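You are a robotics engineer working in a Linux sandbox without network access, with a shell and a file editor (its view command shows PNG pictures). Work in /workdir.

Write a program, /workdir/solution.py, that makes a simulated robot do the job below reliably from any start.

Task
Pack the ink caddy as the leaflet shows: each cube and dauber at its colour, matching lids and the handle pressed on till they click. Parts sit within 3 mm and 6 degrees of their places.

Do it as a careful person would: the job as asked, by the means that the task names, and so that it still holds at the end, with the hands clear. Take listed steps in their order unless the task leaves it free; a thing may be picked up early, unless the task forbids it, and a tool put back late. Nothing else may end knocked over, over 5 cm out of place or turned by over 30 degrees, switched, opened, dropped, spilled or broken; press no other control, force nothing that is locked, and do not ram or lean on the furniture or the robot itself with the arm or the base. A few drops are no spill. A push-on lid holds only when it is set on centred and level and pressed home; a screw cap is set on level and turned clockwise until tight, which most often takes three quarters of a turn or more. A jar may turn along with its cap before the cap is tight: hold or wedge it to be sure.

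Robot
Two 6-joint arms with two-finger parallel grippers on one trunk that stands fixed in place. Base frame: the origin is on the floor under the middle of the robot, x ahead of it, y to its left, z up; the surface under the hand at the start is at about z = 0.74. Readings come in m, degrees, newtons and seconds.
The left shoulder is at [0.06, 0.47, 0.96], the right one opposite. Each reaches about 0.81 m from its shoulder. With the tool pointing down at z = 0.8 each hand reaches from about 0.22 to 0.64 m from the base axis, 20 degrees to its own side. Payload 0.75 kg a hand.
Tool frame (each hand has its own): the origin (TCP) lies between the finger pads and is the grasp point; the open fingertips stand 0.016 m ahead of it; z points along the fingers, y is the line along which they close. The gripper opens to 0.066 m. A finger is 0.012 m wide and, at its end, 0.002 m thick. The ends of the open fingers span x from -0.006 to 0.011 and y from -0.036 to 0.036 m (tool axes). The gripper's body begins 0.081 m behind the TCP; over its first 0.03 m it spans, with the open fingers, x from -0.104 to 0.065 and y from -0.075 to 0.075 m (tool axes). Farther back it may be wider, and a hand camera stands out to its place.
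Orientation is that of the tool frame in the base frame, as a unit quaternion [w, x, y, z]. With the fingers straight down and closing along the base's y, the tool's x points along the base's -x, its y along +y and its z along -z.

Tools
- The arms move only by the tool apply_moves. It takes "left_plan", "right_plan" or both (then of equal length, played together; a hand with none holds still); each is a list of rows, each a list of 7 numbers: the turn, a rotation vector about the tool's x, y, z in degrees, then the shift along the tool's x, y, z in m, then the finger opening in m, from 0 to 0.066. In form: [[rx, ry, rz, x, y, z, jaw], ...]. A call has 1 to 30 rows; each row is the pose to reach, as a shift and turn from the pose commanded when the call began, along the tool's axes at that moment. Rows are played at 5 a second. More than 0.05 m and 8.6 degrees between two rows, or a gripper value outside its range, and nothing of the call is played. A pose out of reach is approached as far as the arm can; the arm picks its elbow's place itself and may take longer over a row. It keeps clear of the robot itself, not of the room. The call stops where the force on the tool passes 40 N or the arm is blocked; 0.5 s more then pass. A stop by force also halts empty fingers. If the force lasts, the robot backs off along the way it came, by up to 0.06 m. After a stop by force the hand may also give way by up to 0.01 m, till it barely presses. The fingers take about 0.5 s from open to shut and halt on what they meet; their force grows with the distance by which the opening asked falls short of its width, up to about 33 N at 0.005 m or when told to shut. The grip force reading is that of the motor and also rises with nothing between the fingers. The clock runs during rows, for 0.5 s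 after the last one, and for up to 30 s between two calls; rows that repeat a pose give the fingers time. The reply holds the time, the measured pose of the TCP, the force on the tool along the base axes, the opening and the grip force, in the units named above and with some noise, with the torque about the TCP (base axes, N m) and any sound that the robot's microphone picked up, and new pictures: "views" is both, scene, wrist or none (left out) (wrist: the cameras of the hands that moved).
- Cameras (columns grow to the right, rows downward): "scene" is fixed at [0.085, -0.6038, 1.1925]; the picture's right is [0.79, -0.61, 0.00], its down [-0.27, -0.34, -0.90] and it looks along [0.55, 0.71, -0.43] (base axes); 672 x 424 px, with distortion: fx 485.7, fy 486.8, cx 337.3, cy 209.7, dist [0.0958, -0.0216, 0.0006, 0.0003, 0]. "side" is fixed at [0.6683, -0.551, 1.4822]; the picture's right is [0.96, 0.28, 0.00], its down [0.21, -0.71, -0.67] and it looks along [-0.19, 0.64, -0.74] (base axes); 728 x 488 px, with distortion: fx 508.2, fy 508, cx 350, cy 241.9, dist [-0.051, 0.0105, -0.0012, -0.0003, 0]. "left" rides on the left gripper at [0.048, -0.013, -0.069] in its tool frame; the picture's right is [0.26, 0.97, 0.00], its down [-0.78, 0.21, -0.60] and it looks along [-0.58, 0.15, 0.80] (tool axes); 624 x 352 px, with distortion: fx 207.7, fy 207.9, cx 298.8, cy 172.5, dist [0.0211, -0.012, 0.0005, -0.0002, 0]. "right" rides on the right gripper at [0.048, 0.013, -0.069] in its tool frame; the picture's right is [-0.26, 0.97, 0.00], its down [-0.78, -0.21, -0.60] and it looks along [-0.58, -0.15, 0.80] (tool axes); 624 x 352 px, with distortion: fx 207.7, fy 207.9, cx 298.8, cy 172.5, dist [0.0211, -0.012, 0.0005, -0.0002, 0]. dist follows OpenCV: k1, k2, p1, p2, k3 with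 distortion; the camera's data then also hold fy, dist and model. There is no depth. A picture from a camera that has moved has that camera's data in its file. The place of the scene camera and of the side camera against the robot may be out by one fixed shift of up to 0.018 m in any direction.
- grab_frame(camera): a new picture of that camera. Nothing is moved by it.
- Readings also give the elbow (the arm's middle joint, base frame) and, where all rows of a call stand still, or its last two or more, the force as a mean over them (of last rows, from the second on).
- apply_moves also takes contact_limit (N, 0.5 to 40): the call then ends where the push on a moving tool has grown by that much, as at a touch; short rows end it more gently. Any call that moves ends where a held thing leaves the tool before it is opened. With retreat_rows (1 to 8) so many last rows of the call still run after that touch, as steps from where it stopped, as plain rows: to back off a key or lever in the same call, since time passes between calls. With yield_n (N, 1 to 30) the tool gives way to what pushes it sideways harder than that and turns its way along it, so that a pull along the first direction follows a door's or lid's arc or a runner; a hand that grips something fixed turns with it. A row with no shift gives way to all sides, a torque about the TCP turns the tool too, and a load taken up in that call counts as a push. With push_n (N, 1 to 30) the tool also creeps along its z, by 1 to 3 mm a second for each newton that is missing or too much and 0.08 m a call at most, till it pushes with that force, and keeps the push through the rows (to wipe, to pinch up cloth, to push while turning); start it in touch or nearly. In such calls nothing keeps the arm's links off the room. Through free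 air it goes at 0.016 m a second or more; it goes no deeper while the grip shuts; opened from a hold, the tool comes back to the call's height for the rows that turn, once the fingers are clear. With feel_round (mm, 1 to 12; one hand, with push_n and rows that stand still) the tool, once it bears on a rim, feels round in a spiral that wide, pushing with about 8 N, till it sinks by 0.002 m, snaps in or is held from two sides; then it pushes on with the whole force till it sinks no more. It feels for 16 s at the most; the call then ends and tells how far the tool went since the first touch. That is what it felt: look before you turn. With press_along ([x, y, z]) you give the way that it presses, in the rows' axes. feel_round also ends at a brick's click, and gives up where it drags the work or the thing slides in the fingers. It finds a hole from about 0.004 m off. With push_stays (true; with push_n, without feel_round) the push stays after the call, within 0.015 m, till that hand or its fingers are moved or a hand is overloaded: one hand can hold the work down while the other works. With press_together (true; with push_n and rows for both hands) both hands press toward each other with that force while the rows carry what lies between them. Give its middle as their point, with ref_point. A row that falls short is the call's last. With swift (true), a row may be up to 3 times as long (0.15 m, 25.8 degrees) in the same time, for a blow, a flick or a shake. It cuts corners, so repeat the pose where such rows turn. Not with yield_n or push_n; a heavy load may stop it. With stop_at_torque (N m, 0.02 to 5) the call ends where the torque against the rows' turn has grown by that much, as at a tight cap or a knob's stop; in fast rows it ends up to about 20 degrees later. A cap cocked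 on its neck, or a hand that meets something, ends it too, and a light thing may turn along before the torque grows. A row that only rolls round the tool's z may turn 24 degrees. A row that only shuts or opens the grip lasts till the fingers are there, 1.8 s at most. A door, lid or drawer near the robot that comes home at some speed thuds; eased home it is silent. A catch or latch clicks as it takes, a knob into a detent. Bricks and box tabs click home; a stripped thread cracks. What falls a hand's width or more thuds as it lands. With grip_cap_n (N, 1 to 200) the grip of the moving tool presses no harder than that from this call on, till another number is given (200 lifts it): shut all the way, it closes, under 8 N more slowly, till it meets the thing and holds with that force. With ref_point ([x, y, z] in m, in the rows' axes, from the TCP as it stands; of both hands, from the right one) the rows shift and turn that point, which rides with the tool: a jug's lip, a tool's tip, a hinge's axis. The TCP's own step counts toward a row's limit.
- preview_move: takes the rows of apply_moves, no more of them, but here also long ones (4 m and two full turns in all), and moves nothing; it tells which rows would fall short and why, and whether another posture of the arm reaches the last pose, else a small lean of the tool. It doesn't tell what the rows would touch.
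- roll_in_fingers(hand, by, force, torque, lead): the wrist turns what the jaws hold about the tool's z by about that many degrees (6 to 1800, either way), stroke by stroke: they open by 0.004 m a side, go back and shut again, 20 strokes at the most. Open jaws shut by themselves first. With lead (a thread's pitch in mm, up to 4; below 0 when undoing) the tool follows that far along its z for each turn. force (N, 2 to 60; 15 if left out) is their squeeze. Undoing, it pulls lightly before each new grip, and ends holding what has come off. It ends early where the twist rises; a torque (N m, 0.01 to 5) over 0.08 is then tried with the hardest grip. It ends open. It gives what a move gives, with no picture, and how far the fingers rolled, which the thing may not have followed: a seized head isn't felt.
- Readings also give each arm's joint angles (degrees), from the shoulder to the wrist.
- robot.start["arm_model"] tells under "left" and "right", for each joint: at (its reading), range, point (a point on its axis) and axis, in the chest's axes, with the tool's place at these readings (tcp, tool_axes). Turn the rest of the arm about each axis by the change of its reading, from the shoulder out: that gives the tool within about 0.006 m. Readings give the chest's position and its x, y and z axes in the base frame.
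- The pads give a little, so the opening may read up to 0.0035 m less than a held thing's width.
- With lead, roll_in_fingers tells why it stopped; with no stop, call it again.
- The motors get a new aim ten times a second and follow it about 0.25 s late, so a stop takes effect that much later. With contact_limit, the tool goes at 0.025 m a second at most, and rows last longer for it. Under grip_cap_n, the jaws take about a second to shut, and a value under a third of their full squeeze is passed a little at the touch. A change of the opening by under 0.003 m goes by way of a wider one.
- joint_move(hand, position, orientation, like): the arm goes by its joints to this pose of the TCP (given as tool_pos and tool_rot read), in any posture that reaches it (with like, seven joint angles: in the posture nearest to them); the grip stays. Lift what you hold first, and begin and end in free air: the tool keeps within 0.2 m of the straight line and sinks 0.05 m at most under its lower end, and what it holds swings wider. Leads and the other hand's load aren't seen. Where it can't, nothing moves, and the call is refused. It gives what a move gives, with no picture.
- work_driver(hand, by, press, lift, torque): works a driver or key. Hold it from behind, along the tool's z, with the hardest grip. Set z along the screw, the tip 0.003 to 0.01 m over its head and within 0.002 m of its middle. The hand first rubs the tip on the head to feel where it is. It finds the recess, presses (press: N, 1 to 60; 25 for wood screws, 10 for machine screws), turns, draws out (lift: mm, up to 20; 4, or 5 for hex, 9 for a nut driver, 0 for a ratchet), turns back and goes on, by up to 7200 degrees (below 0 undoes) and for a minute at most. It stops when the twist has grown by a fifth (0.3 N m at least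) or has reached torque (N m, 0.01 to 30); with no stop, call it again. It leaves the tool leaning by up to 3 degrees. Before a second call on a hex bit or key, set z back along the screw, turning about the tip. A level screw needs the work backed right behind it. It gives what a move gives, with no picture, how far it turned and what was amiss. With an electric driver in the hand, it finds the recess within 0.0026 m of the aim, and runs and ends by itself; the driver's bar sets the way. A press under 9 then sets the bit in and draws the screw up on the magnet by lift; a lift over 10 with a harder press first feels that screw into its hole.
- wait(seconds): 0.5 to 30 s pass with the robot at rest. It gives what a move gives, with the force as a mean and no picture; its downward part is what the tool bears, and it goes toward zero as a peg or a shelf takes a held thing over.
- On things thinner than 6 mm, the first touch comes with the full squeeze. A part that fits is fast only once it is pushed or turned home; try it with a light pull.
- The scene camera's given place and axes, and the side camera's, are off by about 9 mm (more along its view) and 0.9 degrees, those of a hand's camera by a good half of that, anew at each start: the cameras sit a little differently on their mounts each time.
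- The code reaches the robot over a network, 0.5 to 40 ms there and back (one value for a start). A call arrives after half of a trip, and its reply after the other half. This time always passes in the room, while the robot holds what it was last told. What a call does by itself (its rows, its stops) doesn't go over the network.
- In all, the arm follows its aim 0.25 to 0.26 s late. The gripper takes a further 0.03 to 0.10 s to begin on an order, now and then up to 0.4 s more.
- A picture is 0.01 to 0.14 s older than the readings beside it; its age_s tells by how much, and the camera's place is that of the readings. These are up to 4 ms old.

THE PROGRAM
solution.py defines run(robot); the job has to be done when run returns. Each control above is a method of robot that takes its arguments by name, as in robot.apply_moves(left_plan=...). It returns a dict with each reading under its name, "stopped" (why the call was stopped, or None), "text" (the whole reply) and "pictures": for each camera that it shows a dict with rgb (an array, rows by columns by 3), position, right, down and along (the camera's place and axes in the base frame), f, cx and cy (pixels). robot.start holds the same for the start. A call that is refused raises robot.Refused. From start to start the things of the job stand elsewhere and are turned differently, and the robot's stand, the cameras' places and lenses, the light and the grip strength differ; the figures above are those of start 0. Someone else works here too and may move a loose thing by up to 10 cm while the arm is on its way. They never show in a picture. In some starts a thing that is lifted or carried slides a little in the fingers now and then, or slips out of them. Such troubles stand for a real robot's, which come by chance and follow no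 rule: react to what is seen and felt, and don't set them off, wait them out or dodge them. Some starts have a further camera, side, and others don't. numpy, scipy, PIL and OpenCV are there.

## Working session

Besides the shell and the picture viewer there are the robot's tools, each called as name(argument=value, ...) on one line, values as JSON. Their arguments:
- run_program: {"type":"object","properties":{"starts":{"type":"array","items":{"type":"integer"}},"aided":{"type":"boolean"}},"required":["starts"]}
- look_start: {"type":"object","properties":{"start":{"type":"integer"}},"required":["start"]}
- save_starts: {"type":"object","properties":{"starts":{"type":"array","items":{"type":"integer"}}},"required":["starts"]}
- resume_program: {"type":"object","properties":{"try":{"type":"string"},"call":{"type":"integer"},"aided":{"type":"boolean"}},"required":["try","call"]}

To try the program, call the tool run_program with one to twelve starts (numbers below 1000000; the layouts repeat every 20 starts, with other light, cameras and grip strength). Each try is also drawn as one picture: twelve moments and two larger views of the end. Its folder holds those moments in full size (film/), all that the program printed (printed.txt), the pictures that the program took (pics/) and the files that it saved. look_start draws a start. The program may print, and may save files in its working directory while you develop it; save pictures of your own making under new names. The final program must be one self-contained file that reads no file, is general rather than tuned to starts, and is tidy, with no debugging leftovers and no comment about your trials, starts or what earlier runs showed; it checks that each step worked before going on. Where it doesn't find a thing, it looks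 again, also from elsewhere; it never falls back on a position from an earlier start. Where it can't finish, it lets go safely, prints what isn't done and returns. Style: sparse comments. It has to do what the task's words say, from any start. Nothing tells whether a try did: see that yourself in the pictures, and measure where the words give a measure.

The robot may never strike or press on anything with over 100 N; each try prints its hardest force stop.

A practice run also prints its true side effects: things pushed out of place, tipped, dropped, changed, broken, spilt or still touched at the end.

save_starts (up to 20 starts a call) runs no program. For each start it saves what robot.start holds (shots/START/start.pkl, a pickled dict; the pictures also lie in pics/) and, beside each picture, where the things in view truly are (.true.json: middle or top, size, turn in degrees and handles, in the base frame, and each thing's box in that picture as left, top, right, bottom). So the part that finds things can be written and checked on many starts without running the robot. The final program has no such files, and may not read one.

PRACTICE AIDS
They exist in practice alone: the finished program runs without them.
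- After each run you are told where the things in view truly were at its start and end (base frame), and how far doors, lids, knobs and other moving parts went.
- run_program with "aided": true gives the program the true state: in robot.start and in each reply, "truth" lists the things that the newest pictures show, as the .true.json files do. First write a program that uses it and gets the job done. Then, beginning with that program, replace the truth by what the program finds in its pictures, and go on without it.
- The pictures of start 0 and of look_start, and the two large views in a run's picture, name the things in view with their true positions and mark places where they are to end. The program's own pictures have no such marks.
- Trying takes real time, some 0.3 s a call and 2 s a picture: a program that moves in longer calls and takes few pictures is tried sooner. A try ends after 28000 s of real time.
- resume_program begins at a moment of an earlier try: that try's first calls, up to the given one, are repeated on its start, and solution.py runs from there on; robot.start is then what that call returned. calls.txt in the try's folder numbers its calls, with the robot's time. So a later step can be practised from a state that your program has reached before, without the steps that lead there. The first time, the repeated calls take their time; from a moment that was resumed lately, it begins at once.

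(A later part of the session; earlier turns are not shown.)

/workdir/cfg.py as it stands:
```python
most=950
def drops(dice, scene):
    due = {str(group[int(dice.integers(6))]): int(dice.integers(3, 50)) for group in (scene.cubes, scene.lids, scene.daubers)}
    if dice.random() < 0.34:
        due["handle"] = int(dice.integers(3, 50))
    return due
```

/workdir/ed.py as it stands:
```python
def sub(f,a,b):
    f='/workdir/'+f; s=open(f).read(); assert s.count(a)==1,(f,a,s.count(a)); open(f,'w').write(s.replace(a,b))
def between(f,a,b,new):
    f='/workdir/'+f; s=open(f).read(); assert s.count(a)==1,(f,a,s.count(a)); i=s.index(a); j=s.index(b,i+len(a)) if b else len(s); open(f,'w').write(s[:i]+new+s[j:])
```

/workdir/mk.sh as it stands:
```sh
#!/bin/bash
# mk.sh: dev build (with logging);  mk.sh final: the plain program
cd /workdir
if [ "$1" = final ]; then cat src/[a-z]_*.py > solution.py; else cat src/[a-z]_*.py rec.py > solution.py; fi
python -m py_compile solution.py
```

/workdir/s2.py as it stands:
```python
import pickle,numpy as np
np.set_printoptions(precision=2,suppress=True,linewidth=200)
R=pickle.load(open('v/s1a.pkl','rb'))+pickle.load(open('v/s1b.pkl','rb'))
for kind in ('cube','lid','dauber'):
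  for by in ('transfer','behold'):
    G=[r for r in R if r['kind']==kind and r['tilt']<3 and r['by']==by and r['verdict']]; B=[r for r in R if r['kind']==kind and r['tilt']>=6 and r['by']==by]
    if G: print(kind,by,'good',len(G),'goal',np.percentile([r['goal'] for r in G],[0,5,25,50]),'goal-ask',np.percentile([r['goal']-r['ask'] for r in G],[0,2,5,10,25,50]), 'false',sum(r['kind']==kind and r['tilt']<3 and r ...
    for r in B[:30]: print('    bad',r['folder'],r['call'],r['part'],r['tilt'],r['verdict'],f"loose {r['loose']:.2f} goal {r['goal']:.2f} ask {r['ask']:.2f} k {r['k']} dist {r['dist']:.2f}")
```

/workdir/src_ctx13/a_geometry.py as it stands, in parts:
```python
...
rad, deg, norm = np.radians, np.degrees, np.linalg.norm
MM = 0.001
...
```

```bash
cd /workdir; sed -n 238,256p src/h_scene.py; sed -n 1,45p src/f_parts.py; cat s1.py; OMP_NUM_THREADS=1 python s2.py | cut -c1-200 | head -60
```

```text
                if score > SURE:
                    part.pose, part.lost = pose, False

    def seated(self, part, view, caddy):
        """Whether the view, which has the caddy at this pose, shows the part in its place; None where that is hidden or glares."""
        goal, eye, spots = caddy @ part.place, view.pose[:3, 3], part.skin[None]
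        screens, points = self.screens(part, goal), apply(goal, spots[:, :3])
        facing = np.maximum((unit(eye - points) * (spots[:, 3:] @ goal[:3, :3].T)).sum(1) - 0.15, 0)
        hidden = np.any([box.hides(points, eye, np.clip(box.distance(points).min() / 4 - MM, -MM, 4 * MM)) for box in screens], 0)
        agreed, glare = view.has(part.shade, view.project(points)), sample(view.rgb, view.project(points)).max(1) > 242
        weights = facing * view.shows(points) * ~hidden * np.maximum(agreed, ~glare)
        if weights.sum() <= 0.5 * facing.sum():
            return None
        fit = part.fit([view], goal, goal, spread(2.5, 2), screens)
        distance, angle = apart(goal, part.like(fit.pose, goal))
        home, *askew = (part.fit([view], goal @ pose, goal @ pose, spread(0.7, 0.6), screens).share for pose in (np.eye(4), *part.askew))
        square = distance < 3 * MM and angle < 4 and max(askew, default=0) < home + 0.12
        return bool(square and fit.share * np.average(agreed, weights=weights) > 0.34)

# ---------------------------------------------------------------- the parts

def chroma(rgb):
    rgb = np.asarray(rgb, float)
    return rgb - rgb.mean(-1, keepdims=True)


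PALETTE = {"red": (190, 45, 55), "orange": (220, 120, 45), "yellow": (220, 190, 45),
           "green": (70, 145, 65), "blue": (55, 120, 200), "purple": (120, 65, 170)}
TINT = {colour: unit(chroma(rgb)) for colour, rgb in PALETTE.items()}
WOOD, WALNUT = unit(chroma((200, 160, 115))), unit((0.85, -0.8, -0.6))
FACES = np.array([X, Y, -X, -Y])


def stack_edges(eye, levels, contrast, corner=0.0):
    """Outline of a convex stack of squares, each given by its half width and height in millimetres."""
    half, z = np.array(levels).T * MM
    sides = [(FACES @ eye - half[i]) * (z[i + 1] - z[i]) + (eye[2] - z[i]) * (half[i] - half[i + 1]) > 0
             for i in range(len(z) - 1)]
    front = np.array([np.full(4, eye[2] < z[0]), *sides, np.full(4, eye[2] > z[-1])])
    rows = []
    for k, i in itertools.product(range(4), range(len(z))):
        out, along = FACES[k], FACES[(k + 1) % 4]
        if front[i, k] != front[i + 1, k]:
            middle, end = out * half[i] + z[i] * Z, along * (half[i] - corner)
            rows.append(line_edge(middle - end, middle + end, unit(z.mean() * Z - middle), contrast, 7))
        if i and front[i, k] != front[i, (k + 1) % 4]:
            a, b = [(out + along) * (half[j] - corner) + z[j] * Z for j in (i - 1, i)]
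            aside = unit(np.cross(Z, eye - a))
            aside *= np.sign(aside @ a)
            rows.append(line_edge(a + aside * corner, b + aside * corner, -aside, contrast, int(1 + (b - a)[2] / 0.0045)))
    return np.vstack(rows)


def box_edges(eye, box, contrast, counts, corner):
    """Outline of an upright box with rounded edges, with so many samples on those along x, y and z."""
    centre, half, axes = box.pose[:3, 3], box.half - corner, np.eye(3)
    rows = [np.zeros((0, 12))]
    for k, s, t in itertools.product(range(3), (1, -1), (1, -1)):
        i, j = (k + 1) % 3, (k + 2) % 3
        if counts[k] and (s * (eye - centre)[i] > half[i]) != (t * (eye - centre)[j] > half[j]):
            middle, end = centre + s * half[i] * axes[i] + t * half[j] * axes[j], half[k] * axes[k]
            aside = unit(np.cross(end, eye - middle))
            aside *= np.sign(aside @ (middle - centre))
            rows.append(line_edge(middle + corner * aside - end, middle + corner * aside + end, -aside, contrast, counts[k]))
# collects the seat checks of a run: (view, scene, caddy) -> shares at the goal and at askew poses
from ev import *
def cube_askew():
    out=[]
    for h in range(0,360,90):
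        for s in (2,5.5,9):
            t=np.arctan(6/(33.6-s))
            out.append(frame(rz(rad(h)))@frame(ry(-t),((s-16.5)*MM,0,0))@shift(16.5*MM)@frame(rz(rad(-h))))
    return np.array(out)
ASK={'cube':cube_askew()}
ASK['lid']=shift(z=-14.4*MM)@ASK['cube']@shift(z=14.4*MM)
ASK['dauber']=shift(z=6*MM)@frame(np.array([rz(rad(h))@ry(rad(10))@rz(rad(-h)) for h in range(0,360,45)]))@shift(z=-6*MM)
rows=[]
for folder in sys.argv[2:]:
    r=Run(folder); last=None
    for c,e in r.looks.items():
        if e['by'] not in('transfer','behold') or e['state']['parts'][0]['place'] is None: continue
        sc=r.scene(c)
        cand=[p for p in sc.parts[:-1] if p.packed or (e['by']=='transfer' and p.lost and p.pose is not None)]
        if e['by']=='transfer': cand=[p for p in cand if not p.packed]
        cand=[p for p in cand if not(p in sc.cubes and sc.lids[sc.cubes.index(p)].packed)]
        if not cand: continue
        v=r.view(c)
        if norm(v.pose[:2,3]-sc.caddy[:2,3])>.16: continue
        try: cad=sc.follow_caddy(v)
        except Exception: continue
        for p in cand:
            kind=str(p).split()[1]; t=e['truth'].get(str(p)) or e['truth'].get(p.colour+' cube')
            if t is None: continue
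            verdict=sc.seated(p,v,cad)
            if verdict is None: continue
            goal=cad@p.place; screens=sc.screens(p,goal)
            f0=p.fit([v],goal,goal,spread(2.5,2),screens)
            g=p.fit([v],goal,goal,spread(.7,.6),screens)
            fs=[p.fit([v],goal@A,goal@A,spread(.7,.6),screens) for A in ASK[kind]]
            k=np.argmax([f.share for f in fs])
            rows.append(dict(folder=folder,call=c,by=e['by'],part=str(p),kind=kind,tilt=t['tilt'],verdict=verdict,loose=f0.share,goal=g.share,ask=fs[k].share,k=k,off=apart(goal,g.pose),aoff=apart(goal@ASK[kind][k],fs[k].pose),dist=norm(v.pose[:3,3]-goal[:3,3])))
pickle.dump(rows,open(sys.argv[1],'wb'))
cube transfer good 51 goal [0.65 0.67 0.75 0.8 ] goal-ask [-0.06  0.02  0.03  0.05  0.09  0.17] false 0
    bad 035_start81 120 orange cube 13 True loose 0.66 goal 0.51 ask 0.83 k 4 dist 0.14
cube behold good 118 goal [0.41 0.53 0.62 0.73] goal-ask [-0.22 -0.16 -0.14 -0.12 -0.05  0.02] false 14
    bad 035_start81 216 orange cube 13 True loose 0.65 goal 0.45 ask 0.77 k 4 dist 0.25
    bad 035_start81 218 orange cube 13 True loose 0.72 goal 0.54 ask 0.78 k 4 dist 0.26
    bad 035_start85 203 purple cube 13 True loose 0.84 goal 0.45 ask 0.74 k 4 dist 0.23
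    bad 035_start85 329 purple cube 13 True loose 0.52 goal 0.32 ask 0.68 k 4 dist 0.27
    bad 035_start85 384 purple cube 13 False loose 0.67 goal 0.00 ask 0.53 k 4 dist 0.26
    bad 035_start85 386 purple cube 13 False loose 0.63 goal 0.21 ask 0.74 k 4 dist 0.24
lid behold good 632 goal [0.37 0.57 0.68 0.78] goal-ask [-0.26 -0.12 -0.06 -0.02  0.04  0.11] false 10
    bad 035_start81 361 orange lid 12 True loose 0.67 goal 0.60 ask 0.66 k 1 dist 0.24
    bad 035_start81 493 orange lid 12 True loose 0.81 goal 0.65 ask 0.87 k 4 dist 0.26
    bad 035_start81 495 orange lid 12 True loose 0.73 goal 0.52 ask 0.79 k 3 dist 0.20
    bad 035_start81 575 orange lid 12 True loose 0.78 goal 0.66 ask 0.71 k 4 dist 0.23
    bad 035_start81 577 orange lid 12 True loose 0.84 goal 0.75 ask 0.94 k 4 dist 0.24
    bad 035_start81 580 orange lid 12 True loose 0.62 goal 0.58 ask 0.63 k 1 dist 0.23
    bad 035_start81 602 orange lid 12 True loose 0.80 goal 0.78 ask 0.83 k 1 dist 0.25
    bad 035_start81 604 orange lid 12 True loose 0.74 goal 0.72 ask 0.72 k 1 dist 0.22
    bad 035_start81 678 orange lid 12 True loose 0.60 goal 0.53 ask 0.61 k 1 dist 0.23
    bad 035_start81 680 orange lid 12 True loose 0.89 goal 0.86 ask 0.84 k 1 dist 0.22
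    bad 035_start81 683 orange lid 12 True loose 0.85 goal 0.71 ask 0.73 k 4 dist 0.23
    bad 035_start85 515 purple lid 14 True loose 0.69 goal 0.28 ask 0.94 k 4 dist 0.23
    bad 035_start85 570 purple lid 14 True loose 0.75 goal 0.50 ask 0.87 k 4 dist 0.27
    bad 035_start85 629 purple lid 13 True loose 0.78 goal 0.52 ask 0.89 k 4 dist 0.26
    bad 035_start85 683 purple lid 13 True loose 0.78 goal 0.50 ask 0.92 k 4 dist 0.26
    bad 035_start85 778 purple lid 13 True loose 0.66 goal 0.58 ask 0.76 k 4 dist 0.23
dauber transfer good 54 goal [0.42 0.47 0.56 0.6 ] goal-ask [0.09 0.11 0.15 0.18 0.23 0.31] false 0
dauber behold good 212 goal [0.   0.36 0.48 0.55] goal-ask [-0.08 -0.    0.04  0.1   0.19  0.27] false 20
    bad 035_start83 562 red dauber 10 False loose 0.55 goal 0.00 ask 0.61 k 6 dist 0.26
    bad 035_start83 562 orange dauber 11 False loose 0.30 goal 0.21 ask 0.67 k 6 dist 0.25
    bad 035_start83 562 yellow dauber 11 False loose 0.25 goal 0.16 ask 0.79 k 6 dist 0.24
    bad 035_start83 562 green dauber 11 False loose 0.17 goal 0.14 ask 0.59 k 2 dist 0.26
    bad 035_start83 562 blue dauber 11 False loose 0.00 goal 0.00 ask 0.69 k 2 dist 0.24
    bad 035_start83 564 red dauber 10 False loose 0.46 goal 0.00 ask 0.52 k 6 dist 0.26
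    bad 035_start83 564 yellow dauber 11 False loose 0.36 goal 0.29 ask 0.66 k 6 dist 0.23
    bad 035_start83 564 green dauber 11 False loose 0.71 goal 0.09 ask 0.65 k 2 dist 0.25
    bad 035_start83 564 purple dauber 11 False loose 0.35 goal 0.00 ask 0.68 k 2 dist 0.22
    bad 035_start83 618 green dauber 10 True loose 0.71 goal 0.00 ask 0.73 k 2 dist 0.24
    bad 035_start83 618 blue dauber 10 False loose 0.22 goal 0.00 ask 0.73 k 2 dist 0.22
    bad 035_start83 618 purple dauber 10 False loose 0.00 goal 0.00 ask 0.71 k 2 dist 0.22
    bad 035_start83 620 green dauber 10 False loose 0.15 goal 0.13 ask 0.61 k 2 dist 0.24
    bad 035_start83 620 blue dauber 10 False loose 0.29 goal 0.00 ask 0.45 k 2 dist 0.22
    bad 035_start83 620 purple dauber 10 False loose 0.30 goal 0.00 ask 0.50 k 2 dist 0.22
    bad 035_start83 623 red dauber 10 False loose 0.65 goal 0.11 ask 0.64 k 6 dist 0.26
    bad 035_start83 623 orange dauber 9 False loose 0.11 goal 0.13 ask 0.52 k 6 dist 0.24
    bad 035_start83 623 yellow dauber 7 False loose 0.31 goal 0.19 ask 0.36 k 5 dist 0.23
    bad 035_start83 625 red dauber 10 False loose 0.00 goal 0.12 ask 0.56 k 6 dist 0.25
    bad 035_start83 625 orange dauber 9 False loose 0.33 goal 0.25 ask 0.48 k 6 dist 0.24
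    bad 035_start83 625 yellow dauber 7 False loose 0.39 goal 0.25 ask 0.32 k 6 dist 0.24
    bad 035_start83 627 red dauber 10 False loose 0.34 goal 0.22 ask 0.54 k 6 dist 0.25
    bad 035_start83 627 orange dauber 9 False loose 0.37 goal 0.28 ask 0.41 k 6 dist 0.26
    bad 035_start83 627 yellow dauber 7 True loose 0.58 goal 0.16 ask 0.39 k 6 dist 0.27
    bad 035_start83 630 green dauber 10 False loose 0.15 goal 0.00 ask 0.59 k 2 dist 0.23
    bad 035_start83 630 blue dauber 10 False loose 0.37 goal 0.18 ask 0.51 k 2 dist 0.22
    bad 035_start83 633 red dauber 10 False loose 0.37 goal 0.17 ask 0.53 k 6 dist 0.25
    bad 035_start83 633 orange dauber 9 False loose 0.44 goal 0.22 ask 0.38 k 6 dist 0.27
    bad 035_start83 636 green dauber 10 False loose 0.39 goal 0.22 ask 0.59 k 2 dist 0.22
    bad 035_start83 636 blue dauber 10 False loose 0.24 goal 0.20 ask 0.71 k 2 dist 0.23
```

```bash
cd /workdir; cat src/g_arm.py src/i_plan.py
```

```text
# ---------------------------------------------------------------- arm control

class Setback(Exception):
    """A step did not work; the robot withdraws and tries again."""


class CaddyLost(Setback):
    """The caddy has to be sought again."""


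STIFFNESS = np.array([155, 265, 260, 70, 40, 10])


def parking(hand):
    return pointing((0.33, 0.4 * SIDE[hand], 0.98))


def lead(q, sense):
    """How far past these angles the joints are told to go, against weight and friction, when moving in this sense."""
    lower = np.sin(q[1] + q[2])
    weight = -np.array([0, 1.17 * np.sin(q[1] + BEND) + 0.78 * lower, 0.41 * lower, 0, 0, 0])
    return rad(weight + sense * np.array([0.14, 0.38 - 0.56 * weight[1], 0.42, 0.18, 0.2, 0.15]))


def eased(count):
    s = np.arange(1, count + 1) / count
    return s * s * (3 - 2 * s)


def between(A, B, share):
    return frame(A[:3, :3] @ turn(share * turn_of(A[:3, :3].T @ B[:3, :3])), A[:3, 3] + share * (B - A)[:3, 3])


def arc(hand, start, end):
    """A path on which the joints turn evenly."""
    poses = [forward(hand, start + share * (end - start)) for share in np.linspace(0, 1, 9)]
    distance, angle = np.max([apart(A, B) for A, B in zip(poses, poses[1:])], 0)
    return [start + share * (end - start) for share in eased(int(12 * max(distance / 0.032, angle / 7)) + 2)]


def stepped(hand, start, end):
    """The way between two commands, in steps that a row can make."""
    distance, angle = apart(forward(hand, start), forward(hand, end))
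    return np.linspace(start, end, int(max(distance / 0.046, angle / 8)) + 2)[1:]


class Arm:
    """One arm, driven in calibrated coordinates. Its soft joints are told to go past their aims."""

    def __init__(self, robot, hand, calibration):
        self.robot, self.hand, self.calibration = robot, hand, calibration
        self.jaw, self.clicks = OPEN, 0
        self.load = self.hold = self.grasp = None
        self.read(robot.start)
        self.synchronise()

    def read(self, reply):
        self.q = joints_read(self.hand, reply)
        self.reply, self.opening = reply, reply[f"{self.hand}_width"]
        self.listen(reply)

    def listen(self, reply):
        self.clicks += str(reply.get("heard")).count("snap") - str(reply.get("heard")).count("pop")

    def synchronise(self):
        """Makes the commanded pose known, which all rows refer to."""
        self.command = self.q + lead(self.q, 0)
        T = forward(self.hand, self.command)
        x, y, z, w = Rotation.from_matrix(T[:3, :3]).as_quat()
        try:
            self.read(self.robot.joint_move(hand=self.hand, position=T[:3, 3].tolist(), orientation=[w, x, y, z],
                                            like=list(self.reply[f"{self.hand}_joint angles"])))
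        except self.robot.Refused:
            self.command = self.q
        self.aim, self.sense, self.bias, self.force = self.q, np.zeros(6), np.zeros(6), np.zeros(3)

    @property
    def pose(self):
        return self.calibration.tool(self.hand, self.q)

    @property
    def target(self):
        return self.calibration.tool(self.hand, self.aim)

    @property
    def parked(self):
        return apart(self.pose, parking(self.hand))[0] < 0.05

    def joints_for(self, T):
        return self.calibration.joints(self.hand, T)

    def outline(self):
        """Points on the gripper and its load, in the tool's frame."""
        load = [apply(self.hold, self.load.hull)] if self.load else []
        return np.vstack([gripper(max(self.jaw, self.opening)), *load])

    def send(self, commands):
        back = inv(forward(self.hand, self.command))
        steps = [twist_of(back @ forward(self.hand, command)) for command in commands]
        rows = np.array([[*deg(step[:3]), *step[3:], self.jaw] for step in steps]).tolist()
        self.read(self.robot.apply_moves(**{f"{self.hand}_plan": rows}, views="none"))
        self.command, stopped = commands[-1], self.reply["stopped"]
        if "out of reach" in self.reply["text"]:
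            self.calibration.dead_ends[self.hand].append(self.q)
            stopped = stopped or "out of reach"
        if stopped:
            self.synchronise()
        if self.load and self.opening < 0.5 * self.grasp.width:
            self.load.pose, self.load = flat(*self.pose[:2, 3], yaw_of(self.pose @ self.hold)), None
            raise Setback("it has slipped out of the fingers")
        if stopped:
            raise Setback(f"the {self.hand} arm was stopped: {stopped}")

    def give(self, q, force):
        """The joints' deflection when the fingertips push with this force."""
        T, J = forward(self.hand, q), jacobian(self.hand, q)
        push = T[:3, :3].T @ force
        return J.T @ np.r_[np.cross(TIP, push), push] / STIFFNESS

    def play(self, path, forces=None):
        """Follows a path of joint angles, in free air or pushing with these forces."""
        commands, last = [], self.aim
        for k, q in enumerate(path):
            going = abs(q - last) > rad(0.05)
            self.sense, last = np.where(going, np.sign(q - last), self.sense), np.where(going, q, last)
            commands.append(q + lead(q, self.sense) + self.bias + (0 if forces is None else self.give(q, forces[k])))
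        rows = [row for a, b in zip([self.command, *commands], [*commands, commands[-1]]) for row in stepped(self.hand, a, b)]
        for k in range(0, len(rows), 30):
            self.send(rows[k:k + 30])
        self.aim, self.force = path[-1], np.zeros(3) if forces is None else forces[-1]
        if forces is None:
            if apart(self.pose, self.target)[0] > 0.02:
                self.synchronise()
                raise Setback(f"the {self.hand} arm was held up")
            self.bias, self.aim = np.clip(self.bias + 0.6 * (self.aim - self.q), *rad([-1.5, 1.5])), self.q

    def line(self, A, B, step=0.02):
        """A straight path, with rows of at most this length."""
        distance, angle = apart(A, B)
        return [self.joints_for(between(A, B, share)) for share in eased(int(1.5 * max(distance / step, angle / 5)) + 1)]

    def slide(self, T, step=0.02):
        self.play(self.line(self.target, T, step))

    def settle(self, T):
        for _ in range(4):
            self.slide(T, 0.01)
            if norm((self.pose - T)[:2, 3]) < 0.6 * MM:
                break

    def work(self, stages, step=2 * MM):
        """Moves the tool slowly, in touch with something, through stages that each give a pose and a force."""
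        path, forces = [], []
        for (A, a), (B, b) in zip([(self.target, self.force), *stages], stages):
            distance, angle = apart(A, B)
            count = int(max(distance / step, angle / 1.5, norm(b - a) / 5)) + 1
            shares = np.minimum(np.arange(1, count + 2) / count, 1)
            path += [self.joints_for(between(A, B, s)) for s in shares]
            forces += [a + s * (b - a) for s in shares]
        self.play(path, forces)

    def relax(self, force=0 * Z):
        """Takes the push off, or down to this force, without pulling back."""
        self.aim, self.sense = self.q, np.zeros(6)
        self.play([self.q] * 2, [force] * 2)

    def grip(self, opening):
        self.jaw = opening
        self.send([self.command] * 2)

    def picture(self):
        reply = self.robot.grab_frame(camera=self.hand)
        self.listen(reply)
        return View(reply["pictures"][self.hand], self.hand, self.q, self.opening)

    def look(self):
        view = self.picture()
        self.calibration.place(view)
        hide_fingers(view, self.calibration.mounts[self.hand])
        return view


# ---------------------------------------------------------------- planning

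REGRASP, BERTH = 6, 0.325
BACK = Box(shift(0.9, 0, TABLE), (0.22, 0.9, 0.11))


def gaps(boxes, points):
    """The distance of each box from each set of points."""
    low, high = points.min((0, 1)), points.max((0, 1))
    rows = [box.distance(points).min(1) for box in boxes if box.distance((low + high) / 2) < norm(high - low) / 2 + 0.02]
    return np.array([np.ones(len(points)), *rows])


def trail(caddy, hook, pull):
    """The caddy's poses as a point of it is pulled along the table."""
    poses = [caddy]
    for step in [pull / 12] * 12:
        arm = poses[-1][:3, :3] @ hook * [1, 1, 0]
        R = rz(np.cross(arm, step)[2] / (0.07 ** 2 + arm @ arm))
        poses.append(frame(R @ poses[-1][:3, :3], poses[-1][:3, 3] + step + arm - R @ arm))
    return np.array(poses)


class Move:
    """One hand takes a part from a pose to another, or to its place."""

    def __init__(self, hand, grasp, opening, source, target, packs):
        self.hand, self.grasp, self.opening = hand, grasp, opening
        self.source, self.target, self.packs = source, target, packs


class Planner:
    """Chooses poses by their cost, which is infinite where an arm doesn't reach or the gripper would touch something."""

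    def __init__(self, scene, calibration):
        self.scene, self.calibration = scene, calibration

    def strain(self, hand, tools):
        q = self.calibration.joints(hand, np.array([tools, moved(tools, 0.06 * Z)]))
        slack = deg(np.minimum(q - LOWEST, HIGHEST - q)).min((0, -1))
        shunned = sum(10 * np.exp(-(norm(q[0] - end, axis=-1) / rad(10)) ** 2) for end in self.calibration.dead_ends[hand])
        return np.where(slack > 0, 2 * np.exp(-abs(slack) / 6) + 0.15 * q[0, ..., 5] ** 2 + shunned, np.inf)

    def crowding(self, tools, opening, but=None):
        points = apply(tools, gripper(opening))
        sweep = np.concatenate([points + rise * upward(tools)[:, None] for rise in (0, 0.02, 0.05)], 1)
        below, beside = gaps([WORKTOP, *self.scene.floors()], points), gaps(self.scene.obstacles(but), sweep)
        cost = 1.5 * np.exp(-abs(below) / (3 * MM)).sum(0) + 3 * np.exp(-abs(beside) / (4 * MM)).sum(0)
        return np.where(np.minimum(below.min(0), beside.min(0)) > 0, cost, np.inf)

    def costs(self, part, poses, opening, most_roll=5):
        """The cost of holding the part, by its pose, the hand, the grasp and the side that is taken."""
        tools = poses[:, None, None] @ part.spins @ np.array([[grasp.tool] for grasp in part.grasps])
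        lean, roll = deg(np.arctan2(-tools[..., 2, 0], -tools[..., 2, 2])), deg(np.arcsin(abs(tools[..., 2, 1]).clip(0, 1)))
        worth = (abs(lean) < 62) & (roll < most_roll)
        tools, cost = tools[worth], ((lean[worth] - 12) / 25) ** 2 + (roll[worth] / 14) ** 2
        cost = cost + np.array([self.strain(hand, tools) for hand in SIDE])
        reached = np.isfinite(cost).any(0)
        if reached.any():
            cost[:, reached] += self.crowding(tools[reached], opening, part)
        costs = np.full((2, *worth.shape), np.inf)
        costs[:, worth] = cost
        return costs.swapaxes(0, 1)

    def rests(self, part, opening, avoid=()):
        """Poses of the part at a few clear spots of the table, and their costs."""
        grid = np.stack(np.meshgrid(np.arange(0.26, 0.6, 0.02), np.arange(-0.44, 0.45, 0.02), TABLE), -1).reshape(-1, 3)
        boxes = [*self.scene.floors(), *self.scene.obstacles(part), *avoid]
        room = np.min([box.distance(grid) for box in boxes], 0)
        spots = [grid[(np.minimum(room, 0.08) - 0.2 * norm(grid[:, :2] - anchor, axis=1) + (room > 0.04)).argmax()]
                 for anchor in ((0.34, 0.3), (0.34, -0.3), (0.5, 0))]
        groups = [part.rests(spot) for spot in spots]
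        poses, costs = np.concatenate(groups), np.concatenate([self.costs(part, group, opening) for group in groups])
        costs[gaps(boxes, apply(poses, part.crust)).min(0) < 6 * MM] = np.inf
        return poses, costs

    def plan(self, part, avoid=None):
        """The first move of the cheapest way to the part's place; or, with boxes to avoid, a move to a clear spot."""
        goal = self.scene.caddy @ part.place
        last = self.costs(part, goal[None], part.width + part.leeway)
        last[:, :, [not part.pitches[0] <= grasp.pitch <= part.pitches[1] for grasp in part.grasps]] = np.inf
        for opening in part.width + np.array([13, 6]) * MM:
            first = self.costs(part, part.pose[None], opening, 32)[0]
            poses, costs, onward = goal[None], last, np.zeros(1)
            if avoid is not None:
                poses, costs = self.rests(part, opening, avoid)
                onward = REGRASP * (poses[:, 2, 2] < 0.5)
            elif not (first.min(-1) + last.min(-1)).min() < REGRASP + first.min() + last.min():
                poses, costs = (np.concatenate(pair) for pair in zip((poses, costs), self.rests(part, opening)))
                between_poses = (costs.min(-1)[:, None] + costs.min(-1)).min((2, 3)) + REGRASP
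                onward = np.r_[0, np.full(len(poses) - 1, np.inf)]
                for _ in range(3):
                    onward = np.minimum(onward, (between_poses + onward).min(1))
            total = first.min(-1) + costs.min(-1) + onward[:, None, None]
            k, hand, way = np.unravel_index(total.argmin(), total.shape)
            if np.isfinite(total.min()):
                source, target = (part.spins[cost[hand, way].argmin()] for cost in (first, costs[k]))
                return Move(list(SIDE)[hand], part.grasps[way], opening, part.pose @ source, poses[k] @ target, avoid is None and k == 0)
        return None

    def rest_for(self, part, hand, grasp):
        """Where a hand can put down the part it holds."""
        poses, costs = self.rests(part, part.width + 13 * MM)
        costs = costs[:, list(SIDE).index(hand), part.grasps.index(grasp)]
        k, side = np.unravel_index(costs.argmin(), costs.shape)
        return poses[k] @ part.spins[side]

    def vantage(self, spot, distance, swerve=0, hands=tuple(SIDE)):
        """The hand and the tool pose that look down on a spot most easily."""
        leans, options = np.arange(0, 46, 5), []
        for hand, short in itertools.product(hands, (0, 0.04, 0.08, 0.14, 0.24, 0.36)):
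            aim = spot + short * unit((parking(hand)[:3, 3] - spot) * [1, 1, 0])
            tools = pointing(aim, bearing(hand, aim) + swerve, leans) @ shift(0.01, 0, -distance)
            costs = self.strain(hand, tools) + self.crowding(tools, OPEN) + (leans / 20) ** 2 + 150 * short
            costs[gaps([BACK], apply(tools, gripper(OPEN))).min(0) < 0] = np.inf
            options += [(cost, hand, tool) for cost, tool in zip(costs, tools)]
        cost, hand, tool = min(options, key=lambda option: option[0])
        if not np.isfinite(cost):
            raise Setback("no arm can look there")
        return hand, tool

    def lookout(self, hand, holder):
        """A pose from which a hand sees both legs of the handle while the other hand, at this pose, sets it in."""
        headings = np.arange(-180, 180, 10)
        tools = pointing(apply(self.scene.caddy, 0.045 * Z), headings, 40) @ shift(0.02, 0, -0.185)
        other = Box(holder @ shift(-0.02, 0, -0.15), (0.09, 0.08, 0.1))
        costs = self.strain(hand, tools) + self.crowding(tools, OPEN) + 4 * np.cos(rad(headings) - yaw_of(self.scene.caddy)) ** 2
        costs += 5 * np.exp(-gaps([other], apply(tools, gripper(OPEN))).min(0) / 0.012)
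        costs += 10 * (SIDE[hand] * np.sin(rad(headings)) > 0.2)
        return tools[costs.argmin()]

    def haul(self):
        """The hole by which to draw the caddy into both arms' reach, the pull, and the poses that it passes."""
        scene, options = self.scene, []
        rim = apply(shift(z=5 * MM), square_edges(np.zeros(3), 0.104, 0.086, DARK, 9)[:, :3])
        taken = [dauber.place[:2, 3] for dauber in scene.daubers if dauber.packed]
        for hook, y in itertools.product(map(hole, SLOTS), np.arange(-0.03, 0.031, 0.015)):
            if not any(norm(hook[:2] - place) < MM for place in taken):
                pull = np.array([BERTH, y, TABLE]) - scene.caddy[:3, 3]
                poses = trail(scene.caddy, hook, pull)
                points = apply(poses[1:], rim)
                loose = [box for part in scene.parts if not (part.lost or part.packed) for box in part.solids(part.pose)]
                cost = abs(poses[-1, 1, 3]) / 0.02 + apart(poses[0], poses[-1])[1] / 15 - poses[0, :3, :3] @ hook @ unit(pull) / 0.05
                cost += 6 * np.exp(-gaps(scene.floors(), points).min() / 0.006) + 2 * (gaps(loose, points).min(1) < 0.012).sum()
                options.append((cost, hook, pull, poses))
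        return min(options, key=lambda option: option[0])[1:]

    def hooking(self, spot, pull):
        """The hand, heading and lean with which the fingertips get from a spot to the end of a pull."""
        leans, options = np.arange(10, 41, 2.5), []
        for hand, swerve in itertools.product(SIDE, (0, 15, -15)):
            heading = bearing(hand, spot) + swerve
            ends = [pointing(end, heading, leans) @ shift(*-TIP) for end in (spot, spot + pull)]
            costs = self.strain(hand, ends[0]) + self.strain(hand, ends[1]) + (leans / 15) ** 2 + abs(heading) / 60
            costs += self.crowding(moved(ends[0], 0.008 * Z), 0)
            options += [(cost, hand, heading, lean) for cost, lean in zip(costs, leans)]
        if not np.isfinite(min(options)[0]):
            raise Setback("no fingertips get there")
        return min(options)[1:]
```

```bash
cd /workdir; python - <<'E'
from ed import *
sub('src/h_scene.py',"""        square = distance < 3 * MM and angle < 4 and max(askew, default=0) < home + 0.12
""","""        margin = np.interp(norm(eye - goal[:3, 3]), (0.14, 0.24), (0.12, 0.2))
        square = distance < 3 * MM and angle < 4 and max(askew, default=0) < home + margin
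""")
E
mv cfg.py cfg_drops.py; ./mk.sh; ls cfg.py
```

```text
ls: cannot access 'cfg.py': No such file or directory
```

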